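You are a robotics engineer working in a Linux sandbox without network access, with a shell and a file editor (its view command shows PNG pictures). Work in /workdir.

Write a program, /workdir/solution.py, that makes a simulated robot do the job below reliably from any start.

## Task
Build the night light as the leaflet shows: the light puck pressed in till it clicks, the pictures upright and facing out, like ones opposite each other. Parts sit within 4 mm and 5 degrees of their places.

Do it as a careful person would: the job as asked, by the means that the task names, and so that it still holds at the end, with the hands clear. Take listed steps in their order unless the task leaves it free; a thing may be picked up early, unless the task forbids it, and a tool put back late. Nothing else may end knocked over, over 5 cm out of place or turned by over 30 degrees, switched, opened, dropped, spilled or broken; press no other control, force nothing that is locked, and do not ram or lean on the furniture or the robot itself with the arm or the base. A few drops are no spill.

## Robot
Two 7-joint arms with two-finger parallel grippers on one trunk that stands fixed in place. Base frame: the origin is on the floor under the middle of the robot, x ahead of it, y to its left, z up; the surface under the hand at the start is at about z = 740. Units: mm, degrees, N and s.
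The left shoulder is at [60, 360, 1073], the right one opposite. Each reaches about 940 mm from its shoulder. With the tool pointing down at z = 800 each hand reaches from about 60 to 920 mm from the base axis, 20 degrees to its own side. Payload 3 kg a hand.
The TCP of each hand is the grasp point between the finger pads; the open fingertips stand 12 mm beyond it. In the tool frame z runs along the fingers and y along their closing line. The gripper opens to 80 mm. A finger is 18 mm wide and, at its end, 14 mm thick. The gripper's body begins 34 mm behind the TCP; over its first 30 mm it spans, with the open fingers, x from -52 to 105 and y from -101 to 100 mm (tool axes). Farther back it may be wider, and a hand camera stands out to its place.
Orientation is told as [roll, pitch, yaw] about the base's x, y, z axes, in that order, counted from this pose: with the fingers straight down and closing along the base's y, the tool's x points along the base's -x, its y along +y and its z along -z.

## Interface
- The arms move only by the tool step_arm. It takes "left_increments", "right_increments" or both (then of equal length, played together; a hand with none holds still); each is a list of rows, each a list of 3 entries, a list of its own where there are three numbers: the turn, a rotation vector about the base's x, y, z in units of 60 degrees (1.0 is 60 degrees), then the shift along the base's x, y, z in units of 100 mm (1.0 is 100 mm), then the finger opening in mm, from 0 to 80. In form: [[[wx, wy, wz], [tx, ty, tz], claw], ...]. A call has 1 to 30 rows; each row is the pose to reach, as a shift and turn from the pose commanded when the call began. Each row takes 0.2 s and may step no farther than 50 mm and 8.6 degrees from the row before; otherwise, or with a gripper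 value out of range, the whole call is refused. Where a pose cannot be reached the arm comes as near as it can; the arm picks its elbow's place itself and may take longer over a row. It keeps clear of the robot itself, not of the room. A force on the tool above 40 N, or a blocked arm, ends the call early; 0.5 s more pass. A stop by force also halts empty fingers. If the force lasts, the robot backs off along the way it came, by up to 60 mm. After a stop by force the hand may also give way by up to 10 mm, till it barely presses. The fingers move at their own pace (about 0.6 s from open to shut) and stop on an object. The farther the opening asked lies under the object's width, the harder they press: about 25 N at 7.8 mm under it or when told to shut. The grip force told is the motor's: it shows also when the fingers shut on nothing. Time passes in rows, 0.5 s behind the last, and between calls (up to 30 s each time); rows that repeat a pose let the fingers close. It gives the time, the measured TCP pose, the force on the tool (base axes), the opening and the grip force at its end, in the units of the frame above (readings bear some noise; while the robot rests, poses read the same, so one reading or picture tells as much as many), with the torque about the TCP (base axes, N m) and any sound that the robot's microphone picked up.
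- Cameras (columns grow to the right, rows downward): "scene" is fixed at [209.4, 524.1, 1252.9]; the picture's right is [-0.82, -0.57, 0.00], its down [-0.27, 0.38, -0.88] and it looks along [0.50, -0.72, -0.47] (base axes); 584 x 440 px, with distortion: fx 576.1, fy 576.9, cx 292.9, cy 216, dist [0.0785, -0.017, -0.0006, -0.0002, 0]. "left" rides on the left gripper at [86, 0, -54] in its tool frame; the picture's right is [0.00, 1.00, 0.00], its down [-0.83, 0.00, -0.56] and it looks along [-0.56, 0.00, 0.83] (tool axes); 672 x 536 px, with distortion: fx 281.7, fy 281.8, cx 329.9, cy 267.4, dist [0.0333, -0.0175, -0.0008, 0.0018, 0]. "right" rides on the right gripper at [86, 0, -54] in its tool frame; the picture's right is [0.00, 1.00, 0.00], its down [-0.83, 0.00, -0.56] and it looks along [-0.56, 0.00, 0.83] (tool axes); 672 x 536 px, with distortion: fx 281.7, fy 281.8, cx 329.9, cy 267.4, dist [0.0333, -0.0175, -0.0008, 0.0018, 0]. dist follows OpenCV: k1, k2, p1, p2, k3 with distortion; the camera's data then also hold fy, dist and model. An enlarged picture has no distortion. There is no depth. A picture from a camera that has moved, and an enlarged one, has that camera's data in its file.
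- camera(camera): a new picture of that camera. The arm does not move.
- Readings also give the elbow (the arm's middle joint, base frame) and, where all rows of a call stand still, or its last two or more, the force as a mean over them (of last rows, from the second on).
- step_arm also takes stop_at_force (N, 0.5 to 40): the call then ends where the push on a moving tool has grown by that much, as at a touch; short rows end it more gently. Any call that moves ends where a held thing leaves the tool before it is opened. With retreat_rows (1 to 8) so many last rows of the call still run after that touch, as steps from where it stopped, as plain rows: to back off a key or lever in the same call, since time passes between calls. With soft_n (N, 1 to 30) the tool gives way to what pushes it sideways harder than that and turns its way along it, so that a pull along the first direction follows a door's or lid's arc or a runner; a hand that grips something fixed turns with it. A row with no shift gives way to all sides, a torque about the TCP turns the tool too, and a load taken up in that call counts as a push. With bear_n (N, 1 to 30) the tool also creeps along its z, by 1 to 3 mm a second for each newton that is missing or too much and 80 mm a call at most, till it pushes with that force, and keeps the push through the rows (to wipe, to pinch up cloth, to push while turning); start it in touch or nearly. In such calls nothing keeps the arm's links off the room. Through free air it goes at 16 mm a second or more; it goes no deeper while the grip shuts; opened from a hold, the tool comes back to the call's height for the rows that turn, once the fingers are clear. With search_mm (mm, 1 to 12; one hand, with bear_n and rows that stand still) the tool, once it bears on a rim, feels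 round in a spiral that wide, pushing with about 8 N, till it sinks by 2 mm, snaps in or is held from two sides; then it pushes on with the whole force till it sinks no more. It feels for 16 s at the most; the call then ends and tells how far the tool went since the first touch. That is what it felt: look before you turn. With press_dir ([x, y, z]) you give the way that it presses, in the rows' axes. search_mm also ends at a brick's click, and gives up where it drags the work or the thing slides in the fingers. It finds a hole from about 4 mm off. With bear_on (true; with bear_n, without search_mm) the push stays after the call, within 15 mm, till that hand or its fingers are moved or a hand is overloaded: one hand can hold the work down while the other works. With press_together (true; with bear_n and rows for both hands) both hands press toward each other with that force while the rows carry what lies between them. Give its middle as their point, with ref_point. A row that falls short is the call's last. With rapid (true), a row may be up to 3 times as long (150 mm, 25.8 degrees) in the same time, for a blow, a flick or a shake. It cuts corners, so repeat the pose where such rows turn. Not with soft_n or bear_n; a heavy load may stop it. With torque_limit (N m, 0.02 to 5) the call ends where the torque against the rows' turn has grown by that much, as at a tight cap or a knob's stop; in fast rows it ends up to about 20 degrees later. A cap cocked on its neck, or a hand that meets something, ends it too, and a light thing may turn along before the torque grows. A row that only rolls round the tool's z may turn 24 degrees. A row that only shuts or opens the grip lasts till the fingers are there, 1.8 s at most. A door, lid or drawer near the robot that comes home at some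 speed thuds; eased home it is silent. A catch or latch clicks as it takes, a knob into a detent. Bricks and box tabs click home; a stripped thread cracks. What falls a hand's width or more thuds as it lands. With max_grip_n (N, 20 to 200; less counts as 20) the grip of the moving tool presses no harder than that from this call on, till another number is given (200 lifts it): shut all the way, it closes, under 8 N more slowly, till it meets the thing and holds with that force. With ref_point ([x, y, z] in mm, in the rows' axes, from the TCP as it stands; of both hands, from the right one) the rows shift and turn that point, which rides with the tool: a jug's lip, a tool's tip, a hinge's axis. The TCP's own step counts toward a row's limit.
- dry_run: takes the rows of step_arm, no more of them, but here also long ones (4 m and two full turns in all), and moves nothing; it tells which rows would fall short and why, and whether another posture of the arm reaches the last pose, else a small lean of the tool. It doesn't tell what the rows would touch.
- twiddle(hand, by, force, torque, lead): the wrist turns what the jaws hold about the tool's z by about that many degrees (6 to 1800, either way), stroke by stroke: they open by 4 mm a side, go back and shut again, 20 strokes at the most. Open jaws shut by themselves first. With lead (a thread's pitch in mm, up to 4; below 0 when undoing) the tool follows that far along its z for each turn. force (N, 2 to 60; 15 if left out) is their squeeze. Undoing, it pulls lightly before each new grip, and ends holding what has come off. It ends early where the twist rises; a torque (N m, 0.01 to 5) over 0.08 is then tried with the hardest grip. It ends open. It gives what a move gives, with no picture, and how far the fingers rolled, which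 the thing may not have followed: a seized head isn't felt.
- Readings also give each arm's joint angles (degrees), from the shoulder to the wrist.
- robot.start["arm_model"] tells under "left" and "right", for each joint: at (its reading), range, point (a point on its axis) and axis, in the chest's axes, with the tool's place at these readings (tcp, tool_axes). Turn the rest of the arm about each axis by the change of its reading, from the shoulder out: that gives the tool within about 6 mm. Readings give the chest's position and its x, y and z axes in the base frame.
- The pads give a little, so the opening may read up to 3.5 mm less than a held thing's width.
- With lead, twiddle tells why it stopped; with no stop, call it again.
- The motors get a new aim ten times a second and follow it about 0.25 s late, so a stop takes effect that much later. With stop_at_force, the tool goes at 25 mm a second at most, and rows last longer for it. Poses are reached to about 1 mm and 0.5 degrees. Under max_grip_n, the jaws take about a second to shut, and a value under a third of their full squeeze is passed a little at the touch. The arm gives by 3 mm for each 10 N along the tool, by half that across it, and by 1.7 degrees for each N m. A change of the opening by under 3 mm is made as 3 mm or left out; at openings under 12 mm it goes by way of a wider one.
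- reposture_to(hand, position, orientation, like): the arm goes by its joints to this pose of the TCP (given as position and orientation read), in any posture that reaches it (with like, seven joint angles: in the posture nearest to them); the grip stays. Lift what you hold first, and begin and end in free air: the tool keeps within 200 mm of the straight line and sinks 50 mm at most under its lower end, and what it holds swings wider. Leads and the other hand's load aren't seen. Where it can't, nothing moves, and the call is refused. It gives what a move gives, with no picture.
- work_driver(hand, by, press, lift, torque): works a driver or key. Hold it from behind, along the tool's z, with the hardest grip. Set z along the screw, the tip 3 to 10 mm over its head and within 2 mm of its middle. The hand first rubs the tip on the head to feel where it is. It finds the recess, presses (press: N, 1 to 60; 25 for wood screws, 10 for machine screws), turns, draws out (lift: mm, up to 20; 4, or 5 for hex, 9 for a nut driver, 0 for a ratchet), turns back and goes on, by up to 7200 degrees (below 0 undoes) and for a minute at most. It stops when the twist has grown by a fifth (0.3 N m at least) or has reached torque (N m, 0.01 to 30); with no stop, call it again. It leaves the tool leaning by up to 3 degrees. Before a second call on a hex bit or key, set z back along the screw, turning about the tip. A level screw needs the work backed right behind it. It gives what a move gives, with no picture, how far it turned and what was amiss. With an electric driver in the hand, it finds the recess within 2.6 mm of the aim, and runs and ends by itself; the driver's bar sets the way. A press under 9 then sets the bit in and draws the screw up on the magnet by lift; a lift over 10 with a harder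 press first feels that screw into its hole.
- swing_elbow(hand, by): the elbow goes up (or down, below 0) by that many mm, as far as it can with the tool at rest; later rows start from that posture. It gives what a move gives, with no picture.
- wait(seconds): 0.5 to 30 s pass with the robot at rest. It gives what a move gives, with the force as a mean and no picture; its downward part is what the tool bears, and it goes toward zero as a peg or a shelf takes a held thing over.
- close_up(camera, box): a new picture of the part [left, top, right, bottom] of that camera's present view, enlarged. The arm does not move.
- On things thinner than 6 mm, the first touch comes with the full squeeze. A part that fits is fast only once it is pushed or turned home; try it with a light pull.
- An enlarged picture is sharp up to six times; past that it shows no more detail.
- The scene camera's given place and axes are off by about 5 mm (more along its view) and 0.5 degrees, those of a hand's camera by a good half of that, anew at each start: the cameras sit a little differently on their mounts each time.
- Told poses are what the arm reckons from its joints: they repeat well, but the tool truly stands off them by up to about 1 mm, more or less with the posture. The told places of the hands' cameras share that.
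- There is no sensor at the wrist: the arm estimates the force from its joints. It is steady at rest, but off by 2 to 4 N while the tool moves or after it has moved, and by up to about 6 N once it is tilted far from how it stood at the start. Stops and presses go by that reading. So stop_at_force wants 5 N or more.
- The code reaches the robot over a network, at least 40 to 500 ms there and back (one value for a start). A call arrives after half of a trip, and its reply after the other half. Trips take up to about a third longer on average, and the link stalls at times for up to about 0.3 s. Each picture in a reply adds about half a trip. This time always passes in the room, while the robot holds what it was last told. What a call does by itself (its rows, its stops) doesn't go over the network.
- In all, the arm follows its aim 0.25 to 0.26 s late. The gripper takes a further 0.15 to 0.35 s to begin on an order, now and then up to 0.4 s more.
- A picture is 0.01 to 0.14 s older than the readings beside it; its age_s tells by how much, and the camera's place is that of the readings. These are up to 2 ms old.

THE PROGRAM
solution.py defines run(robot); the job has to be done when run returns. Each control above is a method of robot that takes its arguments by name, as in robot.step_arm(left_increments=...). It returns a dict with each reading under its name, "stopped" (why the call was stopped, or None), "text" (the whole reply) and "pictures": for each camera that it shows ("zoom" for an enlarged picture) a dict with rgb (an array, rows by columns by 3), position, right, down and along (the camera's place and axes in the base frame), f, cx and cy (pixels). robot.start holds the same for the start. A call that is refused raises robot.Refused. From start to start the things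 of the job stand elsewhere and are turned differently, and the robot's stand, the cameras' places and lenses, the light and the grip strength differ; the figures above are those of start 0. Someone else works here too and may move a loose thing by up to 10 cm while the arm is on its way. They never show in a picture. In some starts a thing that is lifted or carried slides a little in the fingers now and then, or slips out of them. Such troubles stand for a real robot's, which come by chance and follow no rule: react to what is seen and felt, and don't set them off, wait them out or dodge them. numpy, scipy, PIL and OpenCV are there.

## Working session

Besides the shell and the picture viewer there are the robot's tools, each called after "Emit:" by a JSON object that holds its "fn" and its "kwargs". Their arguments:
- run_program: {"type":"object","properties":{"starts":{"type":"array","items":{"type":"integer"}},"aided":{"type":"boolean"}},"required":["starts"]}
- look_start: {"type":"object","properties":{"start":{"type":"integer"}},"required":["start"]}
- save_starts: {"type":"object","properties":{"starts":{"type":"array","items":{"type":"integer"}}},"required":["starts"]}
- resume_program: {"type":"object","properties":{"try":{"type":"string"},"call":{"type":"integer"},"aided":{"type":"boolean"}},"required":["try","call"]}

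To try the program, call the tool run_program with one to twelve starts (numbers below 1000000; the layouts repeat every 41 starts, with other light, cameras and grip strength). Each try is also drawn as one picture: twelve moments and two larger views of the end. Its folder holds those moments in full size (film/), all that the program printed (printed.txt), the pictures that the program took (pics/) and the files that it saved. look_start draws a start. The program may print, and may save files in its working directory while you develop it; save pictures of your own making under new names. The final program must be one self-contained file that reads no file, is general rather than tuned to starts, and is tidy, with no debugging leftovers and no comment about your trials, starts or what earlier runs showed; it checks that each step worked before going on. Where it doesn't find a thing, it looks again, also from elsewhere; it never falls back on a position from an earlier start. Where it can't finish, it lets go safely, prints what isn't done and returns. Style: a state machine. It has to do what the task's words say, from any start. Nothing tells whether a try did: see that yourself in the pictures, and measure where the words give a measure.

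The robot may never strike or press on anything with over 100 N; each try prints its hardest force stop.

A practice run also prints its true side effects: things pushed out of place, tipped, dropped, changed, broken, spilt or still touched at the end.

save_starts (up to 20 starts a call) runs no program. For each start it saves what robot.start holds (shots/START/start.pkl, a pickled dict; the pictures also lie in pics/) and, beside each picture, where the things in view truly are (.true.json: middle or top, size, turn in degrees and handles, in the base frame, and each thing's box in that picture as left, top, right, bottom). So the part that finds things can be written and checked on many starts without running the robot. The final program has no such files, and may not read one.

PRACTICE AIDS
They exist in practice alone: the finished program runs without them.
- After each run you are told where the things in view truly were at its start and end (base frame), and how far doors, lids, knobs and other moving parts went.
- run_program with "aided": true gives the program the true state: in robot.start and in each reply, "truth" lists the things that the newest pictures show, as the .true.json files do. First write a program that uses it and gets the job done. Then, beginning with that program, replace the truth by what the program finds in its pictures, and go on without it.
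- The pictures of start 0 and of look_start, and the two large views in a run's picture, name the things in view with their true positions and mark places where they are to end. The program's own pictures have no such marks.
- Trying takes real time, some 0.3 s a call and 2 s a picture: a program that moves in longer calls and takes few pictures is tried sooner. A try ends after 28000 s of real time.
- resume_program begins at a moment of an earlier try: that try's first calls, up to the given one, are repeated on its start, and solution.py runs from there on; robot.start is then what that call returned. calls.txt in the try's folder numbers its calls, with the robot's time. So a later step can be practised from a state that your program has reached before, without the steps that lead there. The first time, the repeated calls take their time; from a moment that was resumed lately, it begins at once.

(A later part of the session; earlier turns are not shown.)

```bash
cd /workdir && cat src/50_hand.py; sed -n 1,300p src/60_job.py
```

```text
# ---------------------------------------------------------------------------
# One arm with its gripper and camera
# ---------------------------------------------------------------------------

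class Trouble(Exception):
    """A step did not go as it should."""


class Hand:
    ROW_TURN, ROWS_PER_CALL = 7.5, 20
    GIVE = 0.35     # how far the arm yields to a newton
    FLANGE, WRIST_OFFSET, ARM_LENGTH = 207.0, 88.0, 719.0

    def __init__(self, robot, side):
        self.robot, self.side = robot, side
        self.sign = 1 if side == "left" else -1
        self.shoulder = np.array([60.0, 360.0 * self.sign, 1073.0])
        self.roll_range = robot.start["arm_model"][side]["range"][6]
        self.sounds = ""
        self.read(robot.start)
        self.claw = 80.0
        self.load = None
        picture = robot.start["pictures"][side]
        told = pose(picture["position"])
        told[:3, :3] = Rotation.from_matrix(np.column_stack([picture[k] for k in ("right", "down", "along")])).as_matrix()
        self.mount = inverse(self.tool) @ told
        self.lens = View(picture, self.mount)
        self.white = None

    def read(self, reply):
        turn = Rotation.from_euler("xyz", reply[self.side + "_orientation"], degrees=True)
        self.tool = pose(reply[self.side + "_position"], turn.as_rotvec(degrees=True)) @ FINGERS_DOWN
        self.aim = self.tool
        self.opening = reply[self.side + "_opening"]
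        self.force = np.array(reply[self.side + "_force"])
        self.sounds += reply.get("heard") or ""

    def shapes(self, tool=None, opening=None):
        tool = self.tool if tool is None else tool
        return [(gripper_shape(round(self.opening if opening is None else opening)), tool), (CAMERA_AND_WRIST, tool)]

    def unwrapped_yaw(self, tool):
        middle = self.sign * np.mean(self.roll_range) + bearing(tool[:3, 3] - self.shoulder)
        return middle + wrap(tool_yaw(tool) - middle)

    def reaches(self, tool, spare=10.0):
        """Whether the arm is long enough for the pose, and its last joint turns far enough."""
        x, y, z = place(inverse(tool), self.shoulder)
        stretch = math.hypot(math.hypot(x, y) - self.WRIST_OFFSET, z + self.FLANGE)
        roll = self.sign * (self.unwrapped_yaw(tool) - bearing(tool[:3, 3] - self.shoulder))
        roll_left = min(roll - self.roll_range[0], self.roll_range[1] - roll)
        return stretch < self.ARM_LENGTH - spare and roll_left > 7 + spare / 2

    def works_at(self, tool, spare=2.0):
        """Whether the hand reaches the pose, and can come down to it from above."""
        return self.reaches(tool, spare) and self.reaches(lifted(tool, 120), spare)

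    def awkwardness(self, tool):
        return 20 * slant_of(tool) + abs(wrap(tool_yaw(tool) - (-20 if self.side == "left" else 60)))

    def aimed(self, point, span, yaw, pitch):
        """The tool pose, turned like this, from which the camera looks at the point from so far away."""
        tool = tool_pose((0, 0, 0), yaw, pitch)
        return shifted(tool, point - place(tool @ self.mount, (0, 0, span)))

    def path(self, goal, pace):
        """Poses on the straight line to the goal, turning the way that the last joint allows."""
        first, last = self.unwrapped_yaw(self.aim), self.unwrapped_yaw(goal)
        start = self.aim.copy()
        start[:3, :3] = (pose(turn=(0, 0, last - first)) @ self.aim)[:3, :3]
        turning = math.hypot(last - first, angle(start, goal)) + 0.2 * min(abs(last - first), angle(start, goal))
        count = math.ceil(max(distance(start, goal) / pace, turning / self.ROW_TURN, 1))
        poses = []
        for share in np.arange(1, count + 1) / count:
            frame = between(start, goal, share)
            frame[:3, :3] = pose(turn=(0, 0, (first - last) * (1 - share)))[:3, :3] @ frame[:3, :3]
            poses.append(frame)
        return poses

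    def send(self, poses, **options):
        """Plays the poses in one call; returns whether it ended early."""
        rows = [[(turn_between(self.aim, frame) / 60).tolist(), ((frame - self.aim)[:3, 3] / 100).tolist(), self.claw]
                for frame in poses]
        reply = self.robot.step_arm(**{self.side + "_increments": rows}, **options)
        self.read(reply)
        stopped = bool(reply["stopped"]) or "out of reach" in reply["text"]
        if not stopped and 2 < distance(self.tool, poses[-1]) < 15:
            self.aim = poses[-1]
        if self.load is not None and self.opening < self.load - max(1.5, 0.25 * self.load):
            self.load = None
            raise Trouble(f"the {self.side} hand lost its part")
        return stopped

    def try_move(self, goal, pace=40.0, **options):
        """Goes straight to the goal; returns False where something stopped the hand."""
        for _ in range(12):
            poses = self.path(goal, pace)
            if self.send(poses[:self.ROWS_PER_CALL], **options):
                return False
            if len(poses) <= self.ROWS_PER_CALL:
                return True
        return False

    def move(self, goal, pace=40.0):
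        if not self.try_move(goal, pace):
            self.send([self.tool] * 4)
            raise Trouble(f"the {self.side} hand was stopped on its way")
        if distance(self.tool, goal) > 15 or angle(self.tool, goal) > 6:
            raise Trouble(f"the {self.side} hand fell short")

    def settle(self, goal, pace=40.0):
        """Moves, then takes out what the arm's readings say is left."""
        self.move(goal, pace)
        for _ in range(3):
            if distance(self.tool, goal) < 0.8 and angle(self.tool, goal) < 0.5:
                break
            self.send([goal, goal])

    def feel(self, goal, force, pace):
        """Moves until the push has grown by this force; returns whether it got all the way."""
        return self.try_move(goal, pace, stop_at_force=force) and distance(self.tool, goal) < self.GIVE * force

    def rise_to(self, height, pace=40.0):
        if self.tool[2, 3] < height - 2:
            self.move(lifted(self.tool, height - self.tool[2, 3]), pace)

    def open(self, claw):
        self.load, self.claw = None, float(claw)
        if abs(self.opening - claw) > 1.5:
            self.send([self.tool] * 3)

    def grip(self, force):
        self.claw = 0.0
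        self.send([self.tool] * 5, max_grip_n=force)

    def calibrate(self):
        """Takes the white from the table and the camera's true place from the finger pads that it sees."""
        picture = self.robot.camera(camera=self.side)["pictures"][self.side]
        white = table_white(picture)
        view = View(picture, self.mount, white)
        pads, along_view = finger_pads(self.opening), self.mount.copy()
        frame = search([view], pads, np.eye(4), (7, 7, 12, 0, 0, 0), along_view, steps=21)
        frame, support = refine([view], pads, frame, (5, 5, 5, 0, 0, 1), along_view)
        if support > 0.6:
            self.mount = self.lens.frame = inverse(frame) @ self.mount
            self.white = white

    def look(self, points=None, others=()):
        """A view from the hand's camera, enlarged to these points if any are given."""
        if points is None:
            picture = self.robot.camera(camera=self.side)["pictures"][self.side]
        else:
            size = np.array(self.lens.rgb.shape[1::-1], float)
            pixels = np.clip(self.lens.project(place(inverse(self.tool), points)), 0, size)
            low, high = pixels.min(axis=0), pixels.max(axis=0)
            half = size / 2 * np.clip(((high - low) / size).max(), 1 / 6, 1)
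            middle = np.clip((low + high) / 2, half, size - half)
            window = [int(value) for value in (*(middle - half), *(middle + half))]
            picture = self.robot.close_up(camera=self.side, box=window)["pictures"]["zoom"]
        hands = [(gripper_shape(round(self.opening)), self.tool, 0.4)] + [(*solid, 3.0) for solid in others]
        return View(picture, self.tool @ self.mount, self.white, hands)
# ---------------------------------------------------------------------------
# The parts
# ---------------------------------------------------------------------------

@dataclasses.dataclass(frozen=True)
class Kind:
    shape: Shape
    side: str           # the hand that fits it
    period: float       # turning it by this much about its z changes nothing; 0 for a round part
    grip_yaws: range    # ways to turn the hand for a grip
    grip_height: float  # of the TCP above its foot
    claw: float         # opening on the way to it
    width: float        # opening while it is held
    squeeze: float
    entry: float        # how far above its seat it first meets its mate

    @property
    def overhang(self):
        """How far it reaches above the TCP."""
        return self.shape.corners[:, 2].max() - self.grip_height


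PUCK_KIND = Kind(PUCK, "left", 0, range(0, 360, 15), 31.5, 32, 12.5, 40, RECESS_DEPTH)
DIFFUSER_KIND = Kind(DIFFUSER, "left", 0, range(0, 360, 15), 28, 46, 28.5, 25, 16)
POST_KIND = Kind(POST, "left", 90, range(0, 360, 90), 63, 30, 16, 40, TENON_LENGTH)
PANEL_KIND = Kind(PANEL, "right", 360, range(90, 360, 180), 63, 18, 3, 40, POST_LENGTH)
ROOF_KIND = Kind(ROOF, "right", 90, range(0, 360, 90), 45, 40, 20.7, 60, 7)

# How the parts that stand free show on a chart: the height, half sides or radius, and band of their outline.
OUTLINES = {PUCK_KIND: (TRAY_FLOOR + PUCK_TOP, 20, 10), DIFFUSER_KIND: (32, 16, 12), ROOF_KIND: (BASE_TOP, (56, 56), 12)}

# Seats, in the frame of the base. The panels go round it, each with its picture outward.
PUCK_SEAT = upright((0, 0, BASE_TOP - RECESS_DEPTH))
DIFFUSER_SEAT = shifted(PUCK_SEAT, (0, 0, PUCK_TOP))
POST_SEATS = [upright((i * HOLE_OFFSET, j * HOLE_OFFSET, BASE_TOP)) for i, j in ((1, -1), (1, 1), (-1, -1), (-1, 1))]
PANEL_SEATS = [upright((0, 0, 0), yaw) @ upright((HOLE_OFFSET, 0, BASE_TOP), 180) for yaw in (0, -90, 180, 90)]
ROOF_SEAT = upright((0, 0, BASE_TOP + POST_LENGTH - ROOF_KIND.entry))

SQUARE_YAWS = np.arange(-45, 45, 2)
HALF_TURN = upright((0, 0, 0), 180)


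@dataclasses.dataclass(eq=False)
class Thing:
    name: str
    shape: Shape
    frame: np.ndarray = None


@dataclasses.dataclass(eq=False)
class Part(Thing):
    kind: Kind = None
    tray: Thing = None
    slot: np.ndarray = None     # in the frame of the tray, for a part that stands in a rack
    seat: np.ndarray = None     # in the frame of the base
    colour: str = None
    sought: bool = False        # a hand has gone for it, so it may have left its slot
    fitted: bool = False

    @property
    def unread(self):
        """Whether it is a panel whose picture has not been looked at yet."""
        return self.kind is PANEL_KIND and self.colour is None

    def seatings(self, hold):
        """The tool poses, in the frame of the base, that put the part in its seat if it is held like this."""
        return [self.seat @ upright((0, 0, 0), yaw) @ inverse(hold) for yaw in np.arange(0, 360, self.kind.period or 15)]


def outline(shape, frame, margin):
    """Corners of a box round the shape."""
    return place(frame, box(*zip(shape.corners.min(axis=0) - margin, shape.corners.max(axis=0) + margin)))


def gap_between(one, one_frame, other, other_frame):
    into = inverse(other_frame) @ one_frame
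    return min(other.gap(place(into, one.skin)), one.gap(place(inverse(into), other.skin)))


def workable(demands, base, spare):
    return all(any(hand.works_at(base @ tool, spare) for tool in tools) for hand, tools in demands)


def read_panel(view, frame, screens):
    """The colour of a panel, and whether the face that the view shows bears a figure."""
    y, z = np.meshgrid(np.arange(-30.0, 31), np.arange(22.0, 76))
    points = place(frame, np.stack([0 * y, y, z], axis=-1))
    rgb = view.sample(view.project(points))
    seen = view.sees(points.reshape(-1, 3), screens).reshape(y.shape)
    green = cv2.GaussianBlur(rgb[..., 1], (3, 3), 0.7)
    darker = green < 0.8 * ndimage.grey_closing(green, (25, 25))
    return max(("pink", "blue"), key=lambda colour: likeness(colour, rgb)[seen].sum()), darker[seen].mean() > 0.12


# ---------------------------------------------------------------------------
# The job
# ---------------------------------------------------------------------------

class State(enum.Enum):
    SURVEY = enum.auto()
    MAKE_ROOM = enum.auto()
    NEXT_PART = enum.auto()
    LOCATE = enum.auto()
    GRASP = enum.auto()
    CARRY = enum.auto()
    ALIGN = enum.auto()
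    INSERT = enum.auto()
    PRESS = enum.auto()
    CHECK = enum.auto()
    PUT_BACK = enum.auto()
    GIVE_UP = enum.auto()
    WITHDRAW = enum.auto()
    DONE = enum.auto()


class Job:
    """The left hand fits the puck, the diffuser and the posts; then it watches the right hand fit the rest."""

    VISITS = 8
    SURVEY_SPOTS = (((660, 130, 15), (660, -230, 15)), ((700, 200, 0), (700, -130, 0)), ((560, 260, 10), (560, -360, 10)))

    def __init__(self, robot):
        self.robot = robot
        self.hands = {side: Hand(robot, side) for side in ("left", "right")}
        self.left, self.right = self.hands.values()
        self.base = Thing("base", BASE)
        beige, green = self.trays = Thing("beige tray", BEIGE_TRAY), Thing("green tray", GREEN_TRAY)
        stock = [("puck", PUCK_KIND, beige, None, PUCK_SEAT), ("diffuser", DIFFUSER_KIND, beige, None, DIFFUSER_SEAT),
                 *[("post", POST_KIND, beige, *spots) for spots in zip(POST_SLOTS, POST_SEATS)],
                 *[("panel", PANEL_KIND, green, *spots) for spots in zip(PANEL_SLOTS, PANEL_SEATS)],
                 ("roof", ROOF_KIND, green, None, ROOF_SEAT)]
        self.parts = [Part(name, kind.shape, None, kind, *rest) for name, kind, *rest in stock]
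        self.table_edge = None
        self.hand, self.part = self.left, self.parts[0]
        self.grasp_pose = None      # of the tool, as it takes the part
        self.origin = None          # of the part, as it was taken
        self.hold = None            # of the part, in the tool frame
        self.seat = None            # of the part, once it is in its place
        self.visits = collections.Counter()

    def run(self):
        after_trouble = {State.GIVE_UP: State.WITHDRAW, State.WITHDRAW: State.DONE}
        state = State.SURVEY
        while state is not State.DONE:
            self.visits[state, self.part] += 1
            if self.visits[state, self.part] > self.VISITS:
                state = State.GIVE_UP
            try:
                state = getattr(self, state.name.lower())()
            except (Trouble, self.robot.Refused) as trouble:
                print(f"{state.name}: {trouble}")
                state = after_trouble.get(state, State.SURVEY)
        missing = [part.name for part in self.parts if not part.fitted]
        print("Not fitted: " + ", ".join(missing) if missing else "The night light is built.")

    # What is where

    def other(self, hand):
        return self.right if hand is self.left else self.left

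    def things(self, *but):
        return [thing for thing in (self.base, *self.trays, *self.parts) if thing.frame is not None and thing not in but]

    def screens(self, *but):
        return [(thing.shape, thing.frame, -0.3) for thing in self.things(*but)]

    def set_base(self, frame):
        """The base is at this pose, and with it all that is fitted to it."""
        self.base.frame = frame
        for part in self.parts:
            if part.fitted:
                part.frame = frame @ part.seat

    def set_tray(self, tray, frame):
        """The tray is at this pose, and with it the parts that still stand in its rack."""
        tray.frame = frame
        for part in self.parts:
            if part.tray is tray and part.slot is not None and not part.sought:
                part.frame = frame @ part.slot

    def look(self, hand, points=None):
        return hand.look(points, self.other(hand).shapes())

    def fit_base(self, views, span):
        """Finds the base round where it is believed to be; returns the support."""
        frame, support = fit(views, BASE, self.base.frame, (span, span, 0, 0, 0, 2 + span / 4), (2, 2, 0.5, 0, 0, 2),
                             screens=self.screens(self.base))
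        if support > 0.6:
            self.set_base(frame)
        return support

    def find_base(self, span):
        if self.fit_base([self.look(self.hand, outline(BASE, self.base.frame, span + 4))], span) <= 0.6:
            raise Trouble("the base is not where it was")

    def take_stock(self, views):
        """Finds the trays, the base and the parts still to come; returns whether all were found."""
        for tray, colour, half in zip(self.trays, ("beige", "green"), ((100, 95), (100, 120))):
            frame, score = Chart(views, TRAY_RIM, colour).best(half, 10, np.arange(-60, 61, 2))
            if score < 0.4:
                return False
            self.set_tray(tray, frame)
        if not self.spot_base(views):
            return False
        table = Chart(views, 0, "grey").values[:, np.abs(Chart.Y[0] - self.base.frame[1, 3]) < 100].mean(axis=1)
        if self.table_edge is None:
            self.table_edge = Chart.X[np.argmax(ndimage.minimum_filter1d(table, 9, origin=-4) > 0.8), 0]
        held = self.part if self.hand.load else None
        return all([self.spot(part, views) for part in self.parts
                    if (part.slot is None or part.sought) and not part.fitted and part is not held])

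    def spot_base(self, views):
        before, begun = self.base.frame, self.parts[0].fitted
        allowed = Chart.within(before, 130, 130) if begun else True
        frame, score = Chart(views, BASE_TOP, "brown").best(
            (56, 56), 12, SQUARE_YAWS, allowed & ~Chart.within(self.trays[1].frame, 120, 140))
        if not begun:
            self.set_base(frame)
            return score > 0.5
        fits = []
        for guess in (before, upright(frame[:3, 3], yaw_of(before) + wrap(yaw_of(frame) - yaw_of(before), 90))):
            self.set_base(guess)
            fits.append((self.fit_base(views, 12), self.base.frame))
        support, frame = max(fits, key=lambda found: found[0])
        self.set_base(frame if support > 0.6 and (distance(frame, before) > 4 or angle(frame, before) > 3) else before)
        return support > 0.6

    def spot(self, part, views):
        """Finds a part in its slot or its seat, or standing free in its tray or near where it was last seen."""
        guesses = [self.base.frame @ part.seat] if part.sought else []
        if part.slot is not None:
            guesses.append(part.tray.frame @ part.slot)
        if part.kind in OUTLINES:
            allowed = Chart.within(part.tray.frame, 100, 110)
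            if part.frame is not None:
                allowed |= Chart.within(upright(part.frame[:3, 3]), 140, 140)
            if part.kind is ROOF_KIND:
                allowed &= ~Chart.within(self.base.frame, 70, 70)
            height, half, band = OUTLINES[part.kind]
            frame, score = Chart(views, height, part.shape.colour).best(half, band, SQUARE_YAWS if part.kind.period else (0,), allowed)
            if score > 0.45:
                guesses.append(lifted(frame, self.floor_at(frame)))
        turn = 3 if part.kind.period else 0
        fits = [fit(views, part.shape, guess, (5, 5, 0, 0, 0, turn), (3, 3, 0.2, 0, 0, turn), screens=self.screens(part))
                for guess in guesses]
        frame, support = max(fits, key=lambda found: found[1], default=(None, 0.0))
        if support > 0.5:
            part.frame = frame
        return support > 0.5

    def floor_at(self, frame):
        """How far above the table a thing stands at this spot."""
        inside = [np.abs(place(inverse(tray.frame), frame[:3, 3])[:2]) < tray.shape.corners[:, :2].max(axis=0) for tray in self.trays]
        return TRAY_FLOOR * np.all(inside, axis=1).any()

    def sight(self, part, spans):
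        """Looks closely for the part round where it is believed to stand; returns its pose and the view."""
        turn = 3 if part.kind.period else 0
        best = (0.0, None, None)
        for span in spans:
            if best[0] < 0.8:
                view = self.look(self.hand, outline(part.shape, part.frame, span + 3))
                frame, support = fit([view], part.shape, part.frame, (span, span, 0, 0, 0, turn), (3, 3, 0.2, 0, 0, turn),
                                     screens=self.screens(part))
                best = max(best, (support, frame, view), key=lambda found: found[0])
        if best[0] < 0.55:
            raise Trouble(f"the {part.name} is not where it was")
        return best[1:]

    def sort_panel(self, panel, view):
        """Reads which way the panel faces, and gives it the seat opposite its like or beside the first panel."""
        colour, figure = read_panel(view, panel.frame, self.screens(panel))
        colours = [each.colour for each in self.parts if each.colour] + [colour]
        if colours.count(colour) > 2:
            raise Trouble("the panel's colour was not made out")
        if figure != (place(inverse(panel.frame), view.frame[:3, 3])[0] < 0):
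            panel.frame, panel.slot = panel.frame @ HALF_TURN, panel.slot @ HALF_TURN
        panel.colour, panel.seat = colour, PANEL_SEATS[(colour != colours[0]) + 2 * (colours.count(colour) - 1)]

    def view_seat(self):
        """The seat's pose and views of the part, taken from the same spot so that the arm's own errors cancel."""
        part = self.part
        if self.hand is self.left:
            self.find_base(5)
            return self.base.frame @ part.seat, [self.look(self.hand, outline(part.shape, part.frame, 5))]
        seat = self.base.frame @ part.seat
        posts, frame = (GATE, seat) if part.kind is PANEL_KIND else (CORNER_POSTS, lifted(self.base.frame, BASE_TOP))
        points = np.vstack([outline(posts, frame, 6), outline(part.shape, part.frame, 6)])
        own, watching = self.look(self.right, points), self.look(self.left, points)
        screens = self.screens(*[each for each in self.parts if each.kind is POST_KIND])
        seen, support = frame, 1.0
        if part.kind is PANEL_KIND:
            seen, support = fit([own], posts, frame, (4, 4, 0, 0, 0, 2), (2, 2, 0.5, 0, 0, 2), screens=screens)
        watched, second = fit([watching], posts, seen, (5, 5, 3, 0, 0, 0), (2, 2, 2, 0, 0, 0.3), screens=screens)
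        if min(support, second) < 0.55:
            raise Trouble("the posts are not where they were")
        watching.frame = seen @ inverse(watched) @ watching.frame
        return seen @ inverse(frame) @ seat, [own, watching]

    def measure(self):
```

```bash
cd /workdir && sed -n 300,641p src/60_job.py
```

```text
    def measure(self):
        """Finds the seat, and how the part lies in the fingers."""
        part, hand = self.part, self.hand
        part.frame = hand.tool @ self.hold
        seat, views = self.view_seat()
        doubt, slide = (3, 1, 3, 0.5, 3, 2 if part.kind.period else 0), part.kind.overhang / 2 + 5

        def fit_held(slip, spans):
            return fit(views, part.shape, hand.tool @ slip @ self.hold, spans, doubt, inverse(self.hold), self.screens(part))

        found = clearly_best([fit_held(pose(), (4, 0, 4, 0, 4, 0)), fit_held(pose((0, 0, slide)), (8, 0, slide + 3, 0, 0, 0))])
        for turn in [(0, 0, 0)] + [turn for by in (7, -7, 14, -14) for turn in ((0, by, 0), (0, 0, by))]:
            if found[1] < 0.78:
                found = clearly_best([found, fit_held(pose((0, 0, slide), turn), (12, 0, slide + 3, 0, 4, 0))])
        if found[1] < 0.55:
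            raise Trouble(f"the {part.name} was not made out in the fingers")
        part.frame, self.hold = found[0], inverse(hand.tool) @ found[0]
        turn = wrap(yaw_of(part.frame) - yaw_of(seat))
        self.seat = seat @ upright((0, 0, 0), turn - wrap(turn, part.kind.period) if part.kind.period else turn)

    # Planning

    def clearance(self, solids, *but):
        """The least gap between these (shape, frame) pairs and the table or anything on it."""
        least = 30.0
        for shape, frame in solids:
            least = min(least, place(frame, shape.corners)[:, 2].min() - TABLE_Z + 5)
            for thing in self.things(*but):
                if distance(frame, thing.frame) < 300:
                    least = min(least, gap_between(shape, frame, thing.shape, thing.frame))
        return least

    def roomiest(self, options, opening, *but):
        """The first of the tool poses that leaves the hand room on its way down, or else the one with the most.

        A tight pose is better than one with more slant.
        """
        hand, best, most = self.hand, None, 1.0
        for tool in options:
            if most > 2.5 and slant_of(tool) > slant_of(best) + 5:
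                break
            room = self.clearance([solid for rise in (0, 25, 50) for solid in hand.shapes(lifted(tool, rise), opening)], *but)
            if room > 5:
                return tool
            if room > most:
                best, most = tool, room
        if best is None:
            raise Trouble(f"the {hand.side} hand has no way to get at its work")
        return best

    def grips(self, part, hand):
        """Tool poses within the hand's reach that grip the part, the handiest first."""
        kind = part.kind
        tools = [part.frame @ tool_pose((0, 0, kind.grip_height + abs(pitch) / 14), yaw, pitch)
                 for pitch in (0, -14, 14, -26, 26) for yaw in kind.grip_yaws]
        return sorted(filter(hand.works_at, tools), key=hand.awkwardness)

    def placings(self, part, hold):
        """Tool poses within reach that put the part, held like this, in its seat, the handiest first."""
        tools = [self.base.frame @ tool for tool in part.seatings(hold)]
        return sorted(filter(self.hand.works_at, tools), key=self.hand.awkwardness)

    def choose_grip(self, part):
        grips = (grip for grip in self.grips(part, self.hand) if self.placings(part, inverse(grip) @ part.frame))
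        return self.roomiest(grips, part.kind.claw, part)

    def demands(self):
        """For each square part to come: a hand, and tool poses on the base of which it has to reach one.

        The part is to be gripped as straight as it can be. A panel not yet read may face either way and need any seat.
        """
        cases = [part for part in self.parts if part.kind.period and not part.fitted and not part.unread]
        cases += [dataclasses.replace(part, frame=part.frame @ upright((0, 0, 0), turn), seat=seat)
                  for part in self.parts if part.unread for turn in (0, 180) for seat in PANEL_SEATS]
        found = []
        for part in cases:
            hand = self.hands[part.kind.side]
            grips = self.grips(part, hand)
            straight = [grip for grip in grips if slant_of(grip) < slant_of(grips[0]) + 1]
            sure = [grip for grip in straight if hand.works_at(grip, 10)]
            found.append((hand, [tool for grip in sure or straight for tool in part.seatings(inverse(grip) @ part.frame)]))
        return found

    def handles(self):
        """Ways to hold the base: the thing that is gripped, the tool's pose on the base, and the width of the grip."""
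        if not self.parts[0].fitted:
            return [(self.base, upright((0, 0, 0), side) @ tool_pose((0, 37, 28.5 + abs(pitch) / 10), flip, pitch), 35)
                    for pitch in (0, 25, -15) for side in range(0, 360, 90) for flip in (0, 180)]
        return [(part, inverse(self.base.frame) @ grip, part.kind.width)
                for part in self.parts[::-1] if part.fitted for grip in self.grips(part, self.hand)]

    def plan_slide(self, demands):
        """The nearest free spot for the base at which both hands can work all round it, and a handle to bring it there."""
        hand, start = self.hand, self.base.frame
        lamp = [self.base, *[part for part in self.parts if part.fitted]]
        handles = [(pinch, width) for thing, pinch, width in self.handles() if hand.reaches(lifted(start @ pinch, 80), 5)
                   and self.clearance(hand.shapes(start @ pinch, width + 15), thing) > 2]
        moves = sorted(itertools.product(range(-300, 21, 10), range(-150, 151, 10), range(-36, 37, 6)),
                       key=lambda move: math.hypot(move[0], move[1]) + 1.5 * abs(move[2]))
        for margin, (x, y, turn) in itertools.product((16, 6), moves):
            spot = shifted(start, (x, y, 0)) @ upright((0, 0, 0), turn)
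            if place(spot, BASE.corners)[:, 0].min() < self.table_edge + 30 or not workable(demands, spot, margin):
                continue
            way = [between(start, spot, share) for share in np.linspace(0, 1, 6)]
            room = [min(gap_between(BASE, frame, thing.shape, thing.frame) for thing in self.things(*lamp)) for frame in way]
            if room[-1] < margin or min(room) < min(margin / 2, room[0] - 1):
                continue
            for pinch, width in handles:
                if hand.reaches(spot @ pinch) and all(
                        self.clearance(hand.shapes(frame @ pinch, width + 15), *lamp) > 10 for frame in way):
                    return spot, pinch, width
        raise Trouble("there is no spot for the base that both hands reach")

    # Getting about

    def cruise_height(self, hand, *tools):
        """The height of the TCP at which the hand and its load pass over everything."""
        carried = (self.part,) if hand.load else ()
        top = max((place(thing.frame, thing.shape.corners)[:, 2].max() for thing in self.things(*carried)), default=TABLE_Z + 150)
        corners = np.vstack([shape.corners for shape, _ in hand.shapes()] + [place(self.hold, p.shape.corners) for p in carried])
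        return top + 18 + sum(part.kind.overhang for part in carried) - min((corners @ tool[2, :3]).min() for tool in tools)

    def travel(self, hand, goal):
        height = max(self.cruise_height(hand, hand.tool, goal), min(hand.tool[2, 3], goal[2, 3]))
        hand.rise_to(height)
        if goal[2, 3] < height:
            hand.move(lifted(goal, height - goal[2, 3]))
        hand.move(goal)

    def park(self, hand):
        spot = tool_pose((420, 400 * hand.sign, 1060))
        if distance(hand.tool, spot) > 20:
            self.travel(hand, spot)

    def watch(self):
        """The left hand goes to watch the lamp across its corner; for a second attempt it leaves more room."""
        side = np.clip(135 + wrap(yaw_of(self.base.frame), 90), 105, 165)
        span = 340 + 40 * min(self.visits[State.CARRY, self.part], 2)
        spot = self.left.aimed(place(self.base.frame, (0, 0, 115)), span, side - 180, -33)
        if distance(self.left.tool, spot) > 20:
            self.travel(self.left, spot)

    def step_away(self):
        self.hand.move(lifted(self.hand.tool, self.part.kind.overhang + 18), 10)
        self.hand.open(80)
        self.hand.move(lifted(self.hand.tool, 35))

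    def back_off(self, hand):
        """Lifts the hand clear; an empty hand first lets go of anything that it may touch."""
        if not hand.load:
            hand.open(min(80, hand.opening + 8))
        hand.rise_to(TABLE_Z + 200, 20)
        if not hand.load:
            hand.open(80)

    # States

    def survey(self):
        """Looks over the table from above, from more and more spots until everything is found."""
        hands, views = (self.hand, self.other(self.hand)), []
        self.back_off(self.hand)
        for count in range(len(self.SURVEY_SPOTS)):
            spots = self.SURVEY_SPOTS[(self.visits[State.SURVEY, self.part] - 1 + count) % len(self.SURVEY_SPOTS)]
            for hand in hands:
                x, y, pitch = spots[hand is self.right]
                self.travel(hand, tool_pose((x, y, 1070), 0, pitch))
                if hand.white is None:
                    hand.calibrate()
            if self.left.white is not None and self.right.white is not None:
                views += [self.look(hand) for hand in hands]
                if self.hand.load:
                    self.part.frame = self.hand.tool @ self.hold
                    for view in views[-2:]:
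                        view.hands.append((self.part.shape, self.part.frame, 5.0))
                if self.take_stock(views):
                    return State.MAKE_ROOM
        raise Trouble("not everything was found")

    def make_room(self):
        """Slides the base, as little as will do, to where both hands can work all round it."""
        if self.hand.load:
            hopeful = self.placings(self.part, self.hold) and self.visits[State.CARRY, self.part] % 3
            return State.NEXT_PART if hopeful else State.PUT_BACK
        demands = self.demands()
        if workable(demands, self.base.frame, 8 if self.visits[State.MAKE_ROOM, self.parts[0]] == 1 else 2):
            return State.NEXT_PART
        hand = self.hand = min(self.hands.values(), key=lambda each: np.linalg.norm(each.shoulder - self.base.frame[:3, 3]))
        self.park(self.other(hand))
        spot, pinch, width = self.plan_slide(demands)
        self.travel(hand, lifted(self.base.frame @ pinch, 80))
        hand.open(width + 15)
        self.find_base(10)
        tool = upright((*self.base.frame[:2, 3], TABLE_Z), yaw_of(self.base.frame)) @ pinch
        hand.settle(lifted(tool, 22))
        self.find_base(2)
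        if hand.feel(tool, 8, 2):
            hand.grip(25)
            if abs(hand.opening - width) < 3:
                hand.feel(spot @ pinch, 15, 5)
                moved = hand.tool @ inverse(pinch)
                self.set_base(upright((*moved[:2, 3], TABLE_Z), yaw_of(moved)))
            hand.open(width + 15)
        hand.move(lifted(hand.tool, 80))
        self.find_base(6)
        return State.MAKE_ROOM

    def next_part(self):
        part = next((part for part in self.parts if not part.fitted), None)
        if part is None:
            return State.WITHDRAW
        self.part, self.hand = part, self.hands[part.kind.side]
        if self.hand is self.left:
            self.park(self.right)
        else:
            self.watch()
        return State.CARRY if self.hand.load else State.LOCATE

    def locate(self):
        """Finds the part closely, from above its grip; a panel is looked at aslant, to see its face."""
        part, hand = self.part, self.hand
        part.sought = True
        grip = self.choose_grip(part)
        above = lifted(grip, part.kind.overhang + 52)
        if part.kind is PANEL_KIND:
            above = tool_pose(above[:3, 3], tool_yaw(grip) - wrap(tool_yaw(grip)) / 2)
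        self.travel(hand, above)
        hand.open(80)
        part.frame, view = self.sight(part, (10, 24))
        if part.slot is not None and distance(part.frame, part.tray.frame @ part.slot) < 12:
            offset = (part.frame - part.tray.frame @ part.slot)[:2, 3]
            self.set_tray(part.tray, shifted(part.tray.frame, (*offset, 0)))
        if part.unread:
            self.sort_panel(part, view)
        self.grasp_pose = self.choose_grip(part)
        return State.GRASP

    def grasp(self):
        part, hand, kind = self.part, self.hand, self.part.kind
        hand.open(kind.claw)
        if angle(hand.tool, self.grasp_pose) > 8:
            self.travel(hand, lifted(self.grasp_pose, kind.overhang + 52))
        hand.move(lifted(self.grasp_pose, kind.overhang + 38))
        hand.settle(lifted(self.grasp_pose, kind.overhang + 18))
        if distance(self.sight(part, (2,))[0], part.frame) > 4 or not hand.feel(self.grasp_pose, 8, 4):
            raise Trouble(f"the {part.name} is not between the fingers")
        hand.settle(self.grasp_pose)
        hand.grip(kind.squeeze)
        if abs(hand.opening - kind.width) > 2.2:
            raise Trouble(f"the fingers did not close on the {part.name}")
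        hand.load, hand.sounds = hand.opening, ""
        self.origin, self.hold = part.frame, inverse(self.grasp_pose) @ part.frame
        hand.move(lifted(self.grasp_pose, 24), 8)
        return State.CARRY

    def carry(self):
        part = self.part
        low = [each for each in self.parts if each.fitted and each.kind in (PUCK_KIND, DIFFUSER_KIND)]
        tool = self.roomiest(self.placings(part, self.hold), part.kind.claw, part, self.base, *low)
        self.travel(self.hand, lifted(tool, part.kind.entry + part.kind.overhang + 18))
        return State.ALIGN

    def align(self):
        """Brings the part just above its seat, until the pictures confirm that it is there."""
        part, hover = self.part, self.part.kind.entry + 5
        for _ in range(5):
            self.measure()
            self.hand.settle(lifted(self.seat, hover) @ inverse(self.hold), 8)
            if distance(part.frame, lifted(self.seat, hover)) < 1.5:
                return State.INSERT
        raise Trouble(f"the {part.name} would not line up")

    def insert(self):
        """Lowers the part by feel, and lets go only if it stops at the depth of its seat."""
        part, hand = self.part, self.hand
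        tool = self.seat @ inverse(self.hold)
        entered = hand.feel(lifted(tool, max(part.kind.entry - 5, 1)), 8, 1.5)
        if entered and part.kind.entry > 10:
            entered = hand.feel(lifted(tool, 3), 10, 4)
        if entered:
            hand.feel(lifted(tool, -4), 8, 1.0)
        if hand.tool[2, 3] - tool[2, 3] > (4.5 if part.kind is PUCK_KIND else 2.5):
            hand.move(lifted(tool, part.kind.entry + 8), 8)
            return State.ALIGN
        hand.open(part.kind.width + 8)
        part.frame = self.seat
        return State.PRESS if part.kind is PUCK_KIND else State.CHECK

    def press(self):
        """Presses on the puck with a fingertip on each side of its light, harder and harder until it clicks."""
        hand = self.hand
        tool = tool_pose(place(self.seat, (0, 0, PUCK_TOP + 12)), tool_yaw(hand.tool))
        hand.move(lifted(hand.tool, 8), 8)
        hand.settle(lifted(tool, 5))
        for depth in range(3, 40, 3):
            if "snap" in hand.sounds or not hand.try_move(lifted(tool, -depth), 1.5):
                break
        hand.move(lifted(tool, 5), 8)
        if "snap" not in hand.sounds:
            raise Trouble("the puck did not click")
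        self.step_away()
        self.part.fitted = True
        return State.NEXT_PART

    def check(self):
        """Looks whether the part sits in its seat; if it stands off, it is taken again."""
        part = self.part
        self.step_away()
        if self.hand is self.right:
            self.find_base(4)
        seat, views = self.view_seat()
        sideways, turn = (0 if part.kind is PANEL_KIND else 1), (2 if part.kind.period else 0)
        doubt, screens = (2, 2 * sideways, 2, 1, 1, turn), self.screens(part)
        frame, support = clearly_best([refine(views, part.shape, seat, doubt, screens=screens),
                                       fit(views, part.shape, lifted(seat, 6), (3, 3 * sideways, 9, 0, 0, 0), doubt, screens=screens)])
        if support < 0.55 or distance(frame, seat) > 3.5 or angle(frame, seat) > 4:
            raise Trouble(f"the {part.name} does not sit in its seat")
        part.fitted, part.frame = True, seat
        return State.NEXT_PART

    def put_back(self):
        """Lowers the held part by feel to where it was taken from."""
        tool = self.origin @ inverse(self.hold)
        self.travel(self.hand, lifted(tool, 24))
        self.hand.feel(lifted(tool, -2), 8, 1.5)
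        self.hand.open(self.part.kind.width + 8)
        self.part.frame = self.origin
        return State.SURVEY

    def give_up(self):
        if self.hand.load:
            self.put_back()
        return State.WITHDRAW

    def withdraw(self):
        for hand in (self.hand, self.other(self.hand)):
            self.back_off(hand)
            self.park(hand)
        return State.DONE


def run(robot):
    Job(robot).run()
```

```bash
cd /workdir && cat dev/trace.py && cat dev/judge.py && cat dev/rec.py && cat dev/replay.py && cat dev/drops.py && cat dev/dropset.py && cat dev/find_test.py
```

```text
# ---- development only ----
import pickle as _pk, time as _tm, traceback as _tb
np.set_printoptions(precision=2, suppress=True, linewidth=220)
import builtins as _bi
_OUT=[];_SUM=[]
def print(*a):
    line=' '.join(str(x) for x in a); _OUT.append(line)
    if _CTX.get('draw'): _bi.print(line)
    elif not line.startswith((' ','==')) or ('!!' in line and 'snap' not in line): _bi.print(line[:330] if 'Traceback' not in line else line[-600:])
_LOG=[]; _CTX={'n':0,'truth':None,'job':None,'ims':[]}
class _Rec:
    def __init__(s,robot): s._r=robot; s.start=robot.start; s.Refused=robot.Refused
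    def __getattr__(s,name):
        def call(**kw):
            r=getattr(s._r,name)(**kw); _CTX['n']+=1
            slim={k:v for k,v in r.items() if k!='pictures'}
            slim['pictures']={k:{a:b for a,b in p.items() if a!='rgb'} for k,p in (r.get('pictures') or {}).items()}
            _LOG.append((name,kw,slim))
            if r.get('truth'): _CTX['truth']=r['truth']
            if name not in('camera','close_up'):
                side='left' if 'left_increments' in kw or kw.get('hand')=='left' else 'right'
                opts={k:v for k,v in kw.items() if 'incr' not in k}
                tag='!!' if (r.get('stopped') and 'as much as was asked' not in r['stopped']) or r.get('heard') else '  '
                print(f"  {tag}[{_CTX['n']}] {side[0]}",np.array(r.get(side+'_position',0)),np.array(r.get(side+'_orientation',0)),'F',np.array(r.get(side+'_force',0)),'o',r.get(side+'_opening'),r.get(side+'_grasp_force'),opts or '',(r.get('stopped') or '')[:150],r.get('heard') or '', 'q',np.round(r.get(side+'_joint angles',[0])).astype(int))
            return r
        return call
_NAMES={id(v):k for k,v in list(globals().items()) if isinstance(v,Shape)}
_refine=refine
def refine(views,shape,frame,doubt,pivot=np.eye(4),screens=(),**kw):
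    f,s=_refine(views,shape,frame,doubt,pivot,screens,**kw)
    f0=_CTX.pop('f0',frame)
    print(f"    fit[{_CTX['n']}] {_NAMES.get(id(shape),'pads')} at {f[:3,3]} yaw {yaw_of(f):.1f} lean {turn_between(upright((0,0,0),yaw_of(f)),f)[:2]} moved {(f-f0)[:3,3]} {turn_between(f0,f)} support {s:.2f}")
    if _CTX.get('draw'):
        for k,v in enumerate(views):
            im=np.clip(v.rgb*130,0,255).astype(np.uint8); e=Edges(v,shape,f,1,screens)
            if e.count:
                for p in np.rint(e.pixels).astype(int): im[p[1],p[0]:p[0]+2]=(255,0,0); im[p[1]+1,p[0]:p[0]+2]=(0,255,0)
            cv2.putText(im,f"{_CTX['n']} {_NAMES.get(id(shape))} {s:.2f}",(4,20),0,.7,(255,255,0),2)
            cv2.imwrite(f"{_CTX['draw']}/fit{_CTX['n']:03d}_{len(_CTX['ims'])%10}.jpg",im[...,::-1]); _CTX['ims'].append(0)
    return f,s
_search=search
def search(views,shape,frame,*a,**kw):
    _CTX.setdefault('f0',frame); return _search(views,shape,frame,*a,**kw)
def _wrap(name):
    m=getattr(Job,name)
    def w(self,*a):
        _CTX['job']=self
        print(f"== {name} {self.part.name if self.part else ''} [{_CTX['n']}] cpu {_tm.process_time()-_CTX['t0']:.0f}")
        out=m(self,*a)
        if name=='insert' : print('   short',round(self.hand.tool[2,3]-(self.seat@inverse(self.hold))[2,3],1))
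        return out
    setattr(Job,name,w)
for _s in State:
    if hasattr(Job,_s.name.lower()): _wrap(_s.name.lower())
_run=run
def run(robot):
    _CTX['t0']=_tm.process_time()
    try: _run(_Rec(robot))
    except Exception: print(_tb.format_exc())
    finally:
        st={k:v for k,v in robot.start.items() if k!='pictures'}; st['pictures']={k:{a:b for a,b in p.items() if a!='rgb'} for k,p in robot.start['pictures'].items()}
        if not _CTX.get('draw'):
            _pk.dump((st,_LOG),open('log.pkl','wb')); open('trace.txt','w').write('\n'.join(_OUT)+'\n')
"""judge.py RUN...: from the recorded truth: odd places of things, and whether the lamp was built."""
import sys,pickle,numpy as np,re,os
for d in sys.argv[1:]:
    if not os.path.exists(d+'/log.pkl'): print('##',d,'no log'); continue
    st,log=pickle.load(open(d+'/log.pkl','rb'))
    home=[x for x in st.get('truth') or []]; said=set(); out=[]; base=None; hands={}; last={}
    for i,(n,k,r) in enumerate(log):
        for s in('left','right'):
            if s+'_position' in r: hands[s]=np.array(r[s+'_position'])
        tr=[x for x in r.get('truth') or [] if 'tilt' in x]
        for x in tr:
            if x['name']=='lamp base': base=x
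        for x in tr:
            c=np.array(x['centre'])
            if any(y['name']==x['name'] and np.linalg.norm(c-y['centre'])<3 for y in home): continue
            if i<6 and sum(y['name']==x['name'] for y in home)<{'lamp post':4,'whale panel':2,'jellyfish panel':2}.get(x['name'],1): home.append(x); continue
            if any(np.linalg.norm(t-c)<62 for t in hands.values()) and (x.get('tilt',0)<6): continue
            if x is not base and base and np.linalg.norm(c[:2]-base['centre'][:2])<66 and x.get('tilt',0)<4: continue
            key=(x['name'],*np.round(c/12),x.get('tilt',0)//6)
            if key not in said:
                said.add(key); out.append(f"[{i+1}] {x['name']} {c.astype(int).tolist()} yaw {x['yaw']:.0f} tilt {x.get('tilt',0)}")
        if tr: last=tr
    heard=[f"{i+1}:{r['heard']}" for i,(n,k,r) in enumerate(log) if r.get('heard')]
    verdict='?'
    if last and base:
        a=np.radians(base['yaw']);R=np.array([[np.cos(a),np.sin(a)],[-np.sin(a),np.cos(a)]]);bad=[];pan=[]
        for x in last:
            p=R@(np.array(x['centre'][:2])-base['centre'][:2]);z=x['foot_top_z'][0];nm=x['name'];dy=(x['yaw']-base['yaw']+45)%90-45
            if 'tray' in nm or x is base: continue
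            q,zz,y={'light puck':(p,754,0),'yellow diffuser':(p,772,0),'lamp roof':(p,838,dy),'lamp post':(abs(p)-44,747,dy)}.get(nm,(np.sort(abs(p))-(0,44),760,dy))
            if np.linalg.norm(q)>2.5 or abs(z-zz)>(0.5 if 'puck' in nm else 1.5) or abs(y)>3 or x.get('tilt',0)>2: bad.append((nm,q.round(1).tolist(),z,round(y),x.get('tilt',0)))
            if 'panel' in nm:
                pan.append((nm,p)); o=np.degrees(np.arctan2(x['centre'][1]-base['centre'][1],x['centre'][0]-base['centre'][0]))
                if abs((x['yaw']-o-90+180)%360-180)>10: bad.append((nm,'faces in'))
        for nm in('whale panel','jellyfish panel'):
            if np.linalg.norm(sum(p for n,p in pan if n==nm))>6: bad.append((nm,'not opposite'))
        verdict=('OK' if not bad else f'BAD {bad}')+f' ({len(last)} seen)'
    states=re.findall(r'^== (\w+)',open(d+'/trace.txt').read(),re.M)
    extra={s:states.count(s) for s in sorted(set(states)) if states.count(s)>({'next_part':12,'make_room':2}.get(s,11 if s in('locate','grasp','carry','align','insert','check') else 1 if s in('survey','press','finish','inspect') else 0))}
    print('##',d[5:],verdict,heard[:6],'calls',len(log),'t',log[-1][2].get('clock'),extra or '')
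    for o in out[:7]: print('     ',o)
"""Loads a try's recorded pictures as Views, with the calibration worked out again."""
import sys,pickle,glob,cv2,numpy as np,types
def module():
    text='\n\n'.join(open(f).read() for f in sorted(glob.glob('/workdir/src/*.py')))
    m=types.ModuleType('sol');sys.modules['sol']=m;exec(compile(text,'sol','exec'),m.__dict__);return m
S=module();np.set_printoptions(precision=2,suppress=True,linewidth=200)
class Rec:
    def __init__(s,run):
        s.start,s.log=pickle.load(open(run+'/log.pkl','rb'));s.Refused=Exception;s.run=run
        files=sorted((f for f in glob.glob(run+'/pics/*.png') if '/000_' not in f),key=lambda f:int(f.split('/')[-1].split('_')[0]))
        s.files={}
        for i,(n,k,r) in enumerate(s.log):
            for p in r['pictures']: s.files[i+1]=files.pop(0)
        for k,p in s.start['pictures'].items(): p['rgb']=cv2.imread(f'{run}/pics/000_{k}.png')[...,::-1].copy()
        s.job=S.Job(s)
        for side,h in s.job.hands.items():
            s.n=next(i+1 for i,(n,k,r) in enumerate(s.log) if n=='camera' and k['camera']==side); s.sync(s.n); h.calibrate()
    def sync(s,n):
        for h in s.job.hands.values():
            r=next((r for _,_,r in s.log[:n][::-1] if h.side+'_position' in r),s.start); h.read(r)
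    def camera(s,**kw):
        r=s.log[s.n-1][2]; return {'pictures':{k:dict(p,rgb=cv2.imread(s.files[s.n])[...,::-1].copy()) for k,p in r['pictures'].items()}}
    def view(s,n):
        s.n=n;s.sync(n);h=s.job.hands[s.log[n-1][1]['camera']];pic=list(s.camera()['pictures'].values())[0]
        return S.View(pic,h.tool@h.mount,h.white,[(S.gripper_shape(round(h.opening)),h.tool,0.4)]+[(*x,3.0) for x in s.job.other(h).shapes()])
    def truth(s,n,name): return [x for x in s.log[n-1][2]['truth'] if name in x['name']]
    def fits(s,state,shape):
        import re;st=''
        for l in open(s.run+'/trace.txt'):
            if l.startswith('=='): st=l[3:]
            m=re.match(r'\s+fit\[(\d+)\] (\w+) at \[(.*?)\] yaw (\S+)',l)
            if m and st.startswith(state) and m.group(2)==shape: yield int(m.group(1)),S.upright(np.array(m.group(3).split(),float),float(m.group(4)))
def draw(view,items):
    im=np.clip(view.rgb*140,0,255).astype(np.uint8)
    for shape,frame,*scr in items:
        e=S.Edges(view,shape,frame,1,scr[0] if scr else ())
        if e.count:
            for p in np.rint(e.pixels).astype(int): im[p[1],p[0]:p[0]+2]=(255,0,0); im[p[1]+1,p[0]:p[0]+2]=(0,255,0)
    return im
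def sheet(ims,name,cols=3,scale=1):
    ims=[cv2.resize(i,None,fx=scale,fy=scale,interpolation=cv2.INTER_AREA) for i in ims]
    h=max(i.shape[0] for i in ims);w=max(i.shape[1] for i in ims)
    W=np.zeros((h*((len(ims)+cols-1)//cols),w*cols,3),np.uint8)
    for k,i in enumerate(ims): W[h*(k//cols):h*(k//cols)+i.shape[0],w*(k%cols):w*(k%cols)+i.shape[1]]=i
    cv2.imwrite('/workdir/pics/'+name,W[...,::-1])
"""replay.py RUN [draw]: runs the try's own solution.py (or the present one with 'new') on its recorded replies."""
import sys,pickle,glob,os,cv2,numpy as np,shutil
run=sys.argv[1].rstrip('/')
st,log=pickle.load(open(run+'/log.pkl','rb'))
files=sorted((f for f in glob.glob(run+'/pics/*.png') if '/000_' not in f),key=lambda f:int(f.split('/')[-1].split('_')[0]))
def rgb(n,k): return cv2.imread(files.pop(0) if n else f'{run}/pics/000_{k}.png')[...,::-1].copy()
for k,p in st['pictures'].items(): p['rgb']=rgb(0,k)
class End(BaseException): pass
class R:
    start=st;n=0
    class Refused(Exception): pass
    def __getattr__(s,name):
        def call(**kw):
            if s.n>=len(log) or log[s.n][0]!=name: print('DIVERGED at',s.n+1,name); raise End
            r=dict(log[s.n][2]); s.n+=1
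            r['pictures']={k:dict(p,rgb=rgb(s.n,k)) for k,p in r['pictures'].items()}
            return r
        return call
src='/workdir/solution.py' if 'new' in sys.argv else run+'/solution.py'
import types
m=types.ModuleType('sol');sys.modules['sol']=m;exec(compile(open(src).read(),src,'exec'),m.__dict__)
shutil.rmtree('/workdir/pics/fits',ignore_errors=True);os.makedirs('/workdir/pics/fits');m._CTX['draw']='/workdir/pics/fits'
try: m.run(R())
except End: pass
# ---- development only: drops parts and photographs them ----
import random as _rnd
_NAME={'puck':'light puck','diffuser':'yellow diffuser','post':'lamp post','panel':'panel','roof':'lamp roof'}
_DATA=[]
def _drop_carry(self):
    part,hand=self.part,self.hand; rng=self.rng
    if rng.random()<{'puck':0.7,'diffuser':0.2,'post':0.3,'panel':0,'roof':0}[part.name]: return _carry(self)
    start=hand.tool; goal=self.base.frame@part.seat@inverse(self.hold); top=self.cruise_height(hand,start); u=rng.random()
    if u<0.7: at=shifted(start,(rng.uniform(-4,4),rng.uniform(-4,4),rng.uniform(50,top-start[2,3]))); hand.rise_to(at[2,3]); hand.move(at)
    else:
        hand.rise_to(top); f=rng.uniform(0.1,1); at=shifted(hand.tool,(*(f*(goal-start)[:2,3]),0)); hand.move(at)
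    before=[x['centre'] for x in _CTX['truth']]; where=hand.tool@self.hold
    hand.open(part.kind.width+5); hand.send([hand.tool]*5); hand.rise_to(TABLE_Z+230); hand.open(80)
    n0=_CTX['n']; part.frame=None; tr=[]; wide=[]
    self.park(self.other(hand)); P=np.array([*where[:2,3],770])
    for yaw,pitch in ((70,0),(-20,0),(-20,30),(-110,0)):
        t=hand.aimed(P,290,yaw*hand.sign,pitch)
        if hand.reaches(t,2):
            self.travel(hand,t); self.look(hand); wide.append(_CTX['n']); tr+=_CTX['truth']
    known=[place(p.frame,p.shape.corners.mean(axis=0)) for p in self.parts if p.frame is not None and p.kind is part.kind]+[d['true']['centre'] for d in _DATA if d['name']==part.name and d['true']]
    c=[x for x in tr if _NAME[part.name] in x['name'] and all(np.linalg.norm(np.array(x['centre'])-k)>(22 if part.kind is POST_KIND else 12) for k in known)]
    true=c[0] if c else None; close=[]
    if true:
        P=np.array(true['centre'])
        for yaw,pitch in ((-110,0),(-20,30),(70,0)):
            t=hand.aimed(P,250,yaw*hand.sign,pitch); t=lifted(t,max(0,915-t[2,3]))
            if hand.reaches(t,2):
                self.travel(hand,t); self.look(hand,P+box(55,55,40)); close.append(_CTX['n'])
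    _DATA.append(dict(name=part.name,index=self.parts.index(part),where=where,true=true,wide=wide,close=close,base=self.base.frame,trays=[t.frame for t in self.trays],frames=[p.frame for p in self.parts],colour=part.colour))
    _pk.dump(_DATA,open('drops.pkl','wb'))
    print(' drop',part.name,np.round(where[:3,3]),'->',true and (true['centre'],true['yaw'],true['tilt']))
    self.gone.append(part); return State.NEXT_PART
def _next(self):
    if not hasattr(self,'gone'): self.gone=[]; self.rng=_rnd.Random(int(self.base.frame[0,3]*100))
    part=next((p for p in self.parts if not p.fitted and p not in self.gone),None)
    if part is None: return State.WITHDRAW
    self.part,self.hand=part,self.hands[part.kind.side]; self.park(self.other(self.hand)); return State.LOCATE
_carry=Job.carry; Job.carry=_drop_carry; Job.next_part=_next
_survey=Job.survey
def _skip(self):
    if not hasattr(self,'gone'): return _survey(self)
    self.hand.load=None; self.back_off(self.hand); self.gone.append(self.part); return State.NEXT_PART
Job.survey=_skip
import pickle,glob,sys,functools
sys.path.insert(0,'/workdir/dev')
from rec import *
@functools.lru_cache(None)
def rec(run): return Rec(run)
def cases(pattern='016'):
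    for f in sorted(glob.glob(f'/workdir/runs/{pattern}_*/drops.pkl')):
        D=pickle.load(open(f,'rb'))
        for k,d in enumerate(D):
            d['run']=f[:-10]; d['id']=f"{f[:-10].split('start')[1]}.{k}"; d['earlier']=D[:k]
            yield d
import sys,time;sys.path.insert(0,'/workdir/dev')
from dropset import *
COL={'puck':'pale','diffuser':'yellow','post':'black','panel':'pale','roof':'brown'}
def scene(d,est):
    R=rec(d['run']);job=R.job
    job.base.frame=d['base']
    for t,f in zip(job.trays,d['trays']): t.frame=f
    for p,f in zip(job.parts,d['frames']): p.frame=f
    for e in d['earlier']: job.parts[e['index']].frame=est.get((d['run'],e['index']))
    part=job.parts[d['index']]
    parts=[p for p in job.things(part) if isinstance(p,S.Part) or p is job.base and part.name=='roof']
    twins=[(t.shape,t.frame,3) for t in parts if t.shape.colour==part.shape.colour]
    return R,job,part,twins,[(t.shape,t.frame,3) for t in parts]
if __name__=='__main__':
  est={};ims=[]
  for d in cases(sys.argv[1]):
    if not d['true'] or not d['close']: continue
    R,job,part,twins,others=scene(d,est); col=COL[part.name]; T=np.array(d['true']['centre']); screens=job.screens(part)
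    t0=time.process_time()
    wide=[R.view(n) for n in d['wide']]
    f1,s1=S.Cloud(wide,d['where'][:3,3],col,twins,others).best(part.shape); t1=time.process_time()
    piv=S.pose(part.shape.middle)
    f3,s3=S.refine(wide,part.shape,f1,(5,5,5,8,8,8 if part.kind.period else 0),piv,screens,(3,2,1.4,1,1))
    if np.linalg.norm(S.place(f3,part.shape.middle)-T)<15: est[d['run'],d['index']]=f3
    E=lambda f:f"{np.linalg.norm(S.place(f,part.shape.middle)-T):5.1f} t{np.degrees(np.arccos(f[2,2])):4.0f}"
    print(d['id'].ljust(6),part.name.ljust(8),'true t',str(d['true']['tilt']).ljust(3),'| cloud',E(f1),f'{s1:5.2f} | edges',E(f3),f'{s3:.2f} | {t1-t0:.1f}s')
```

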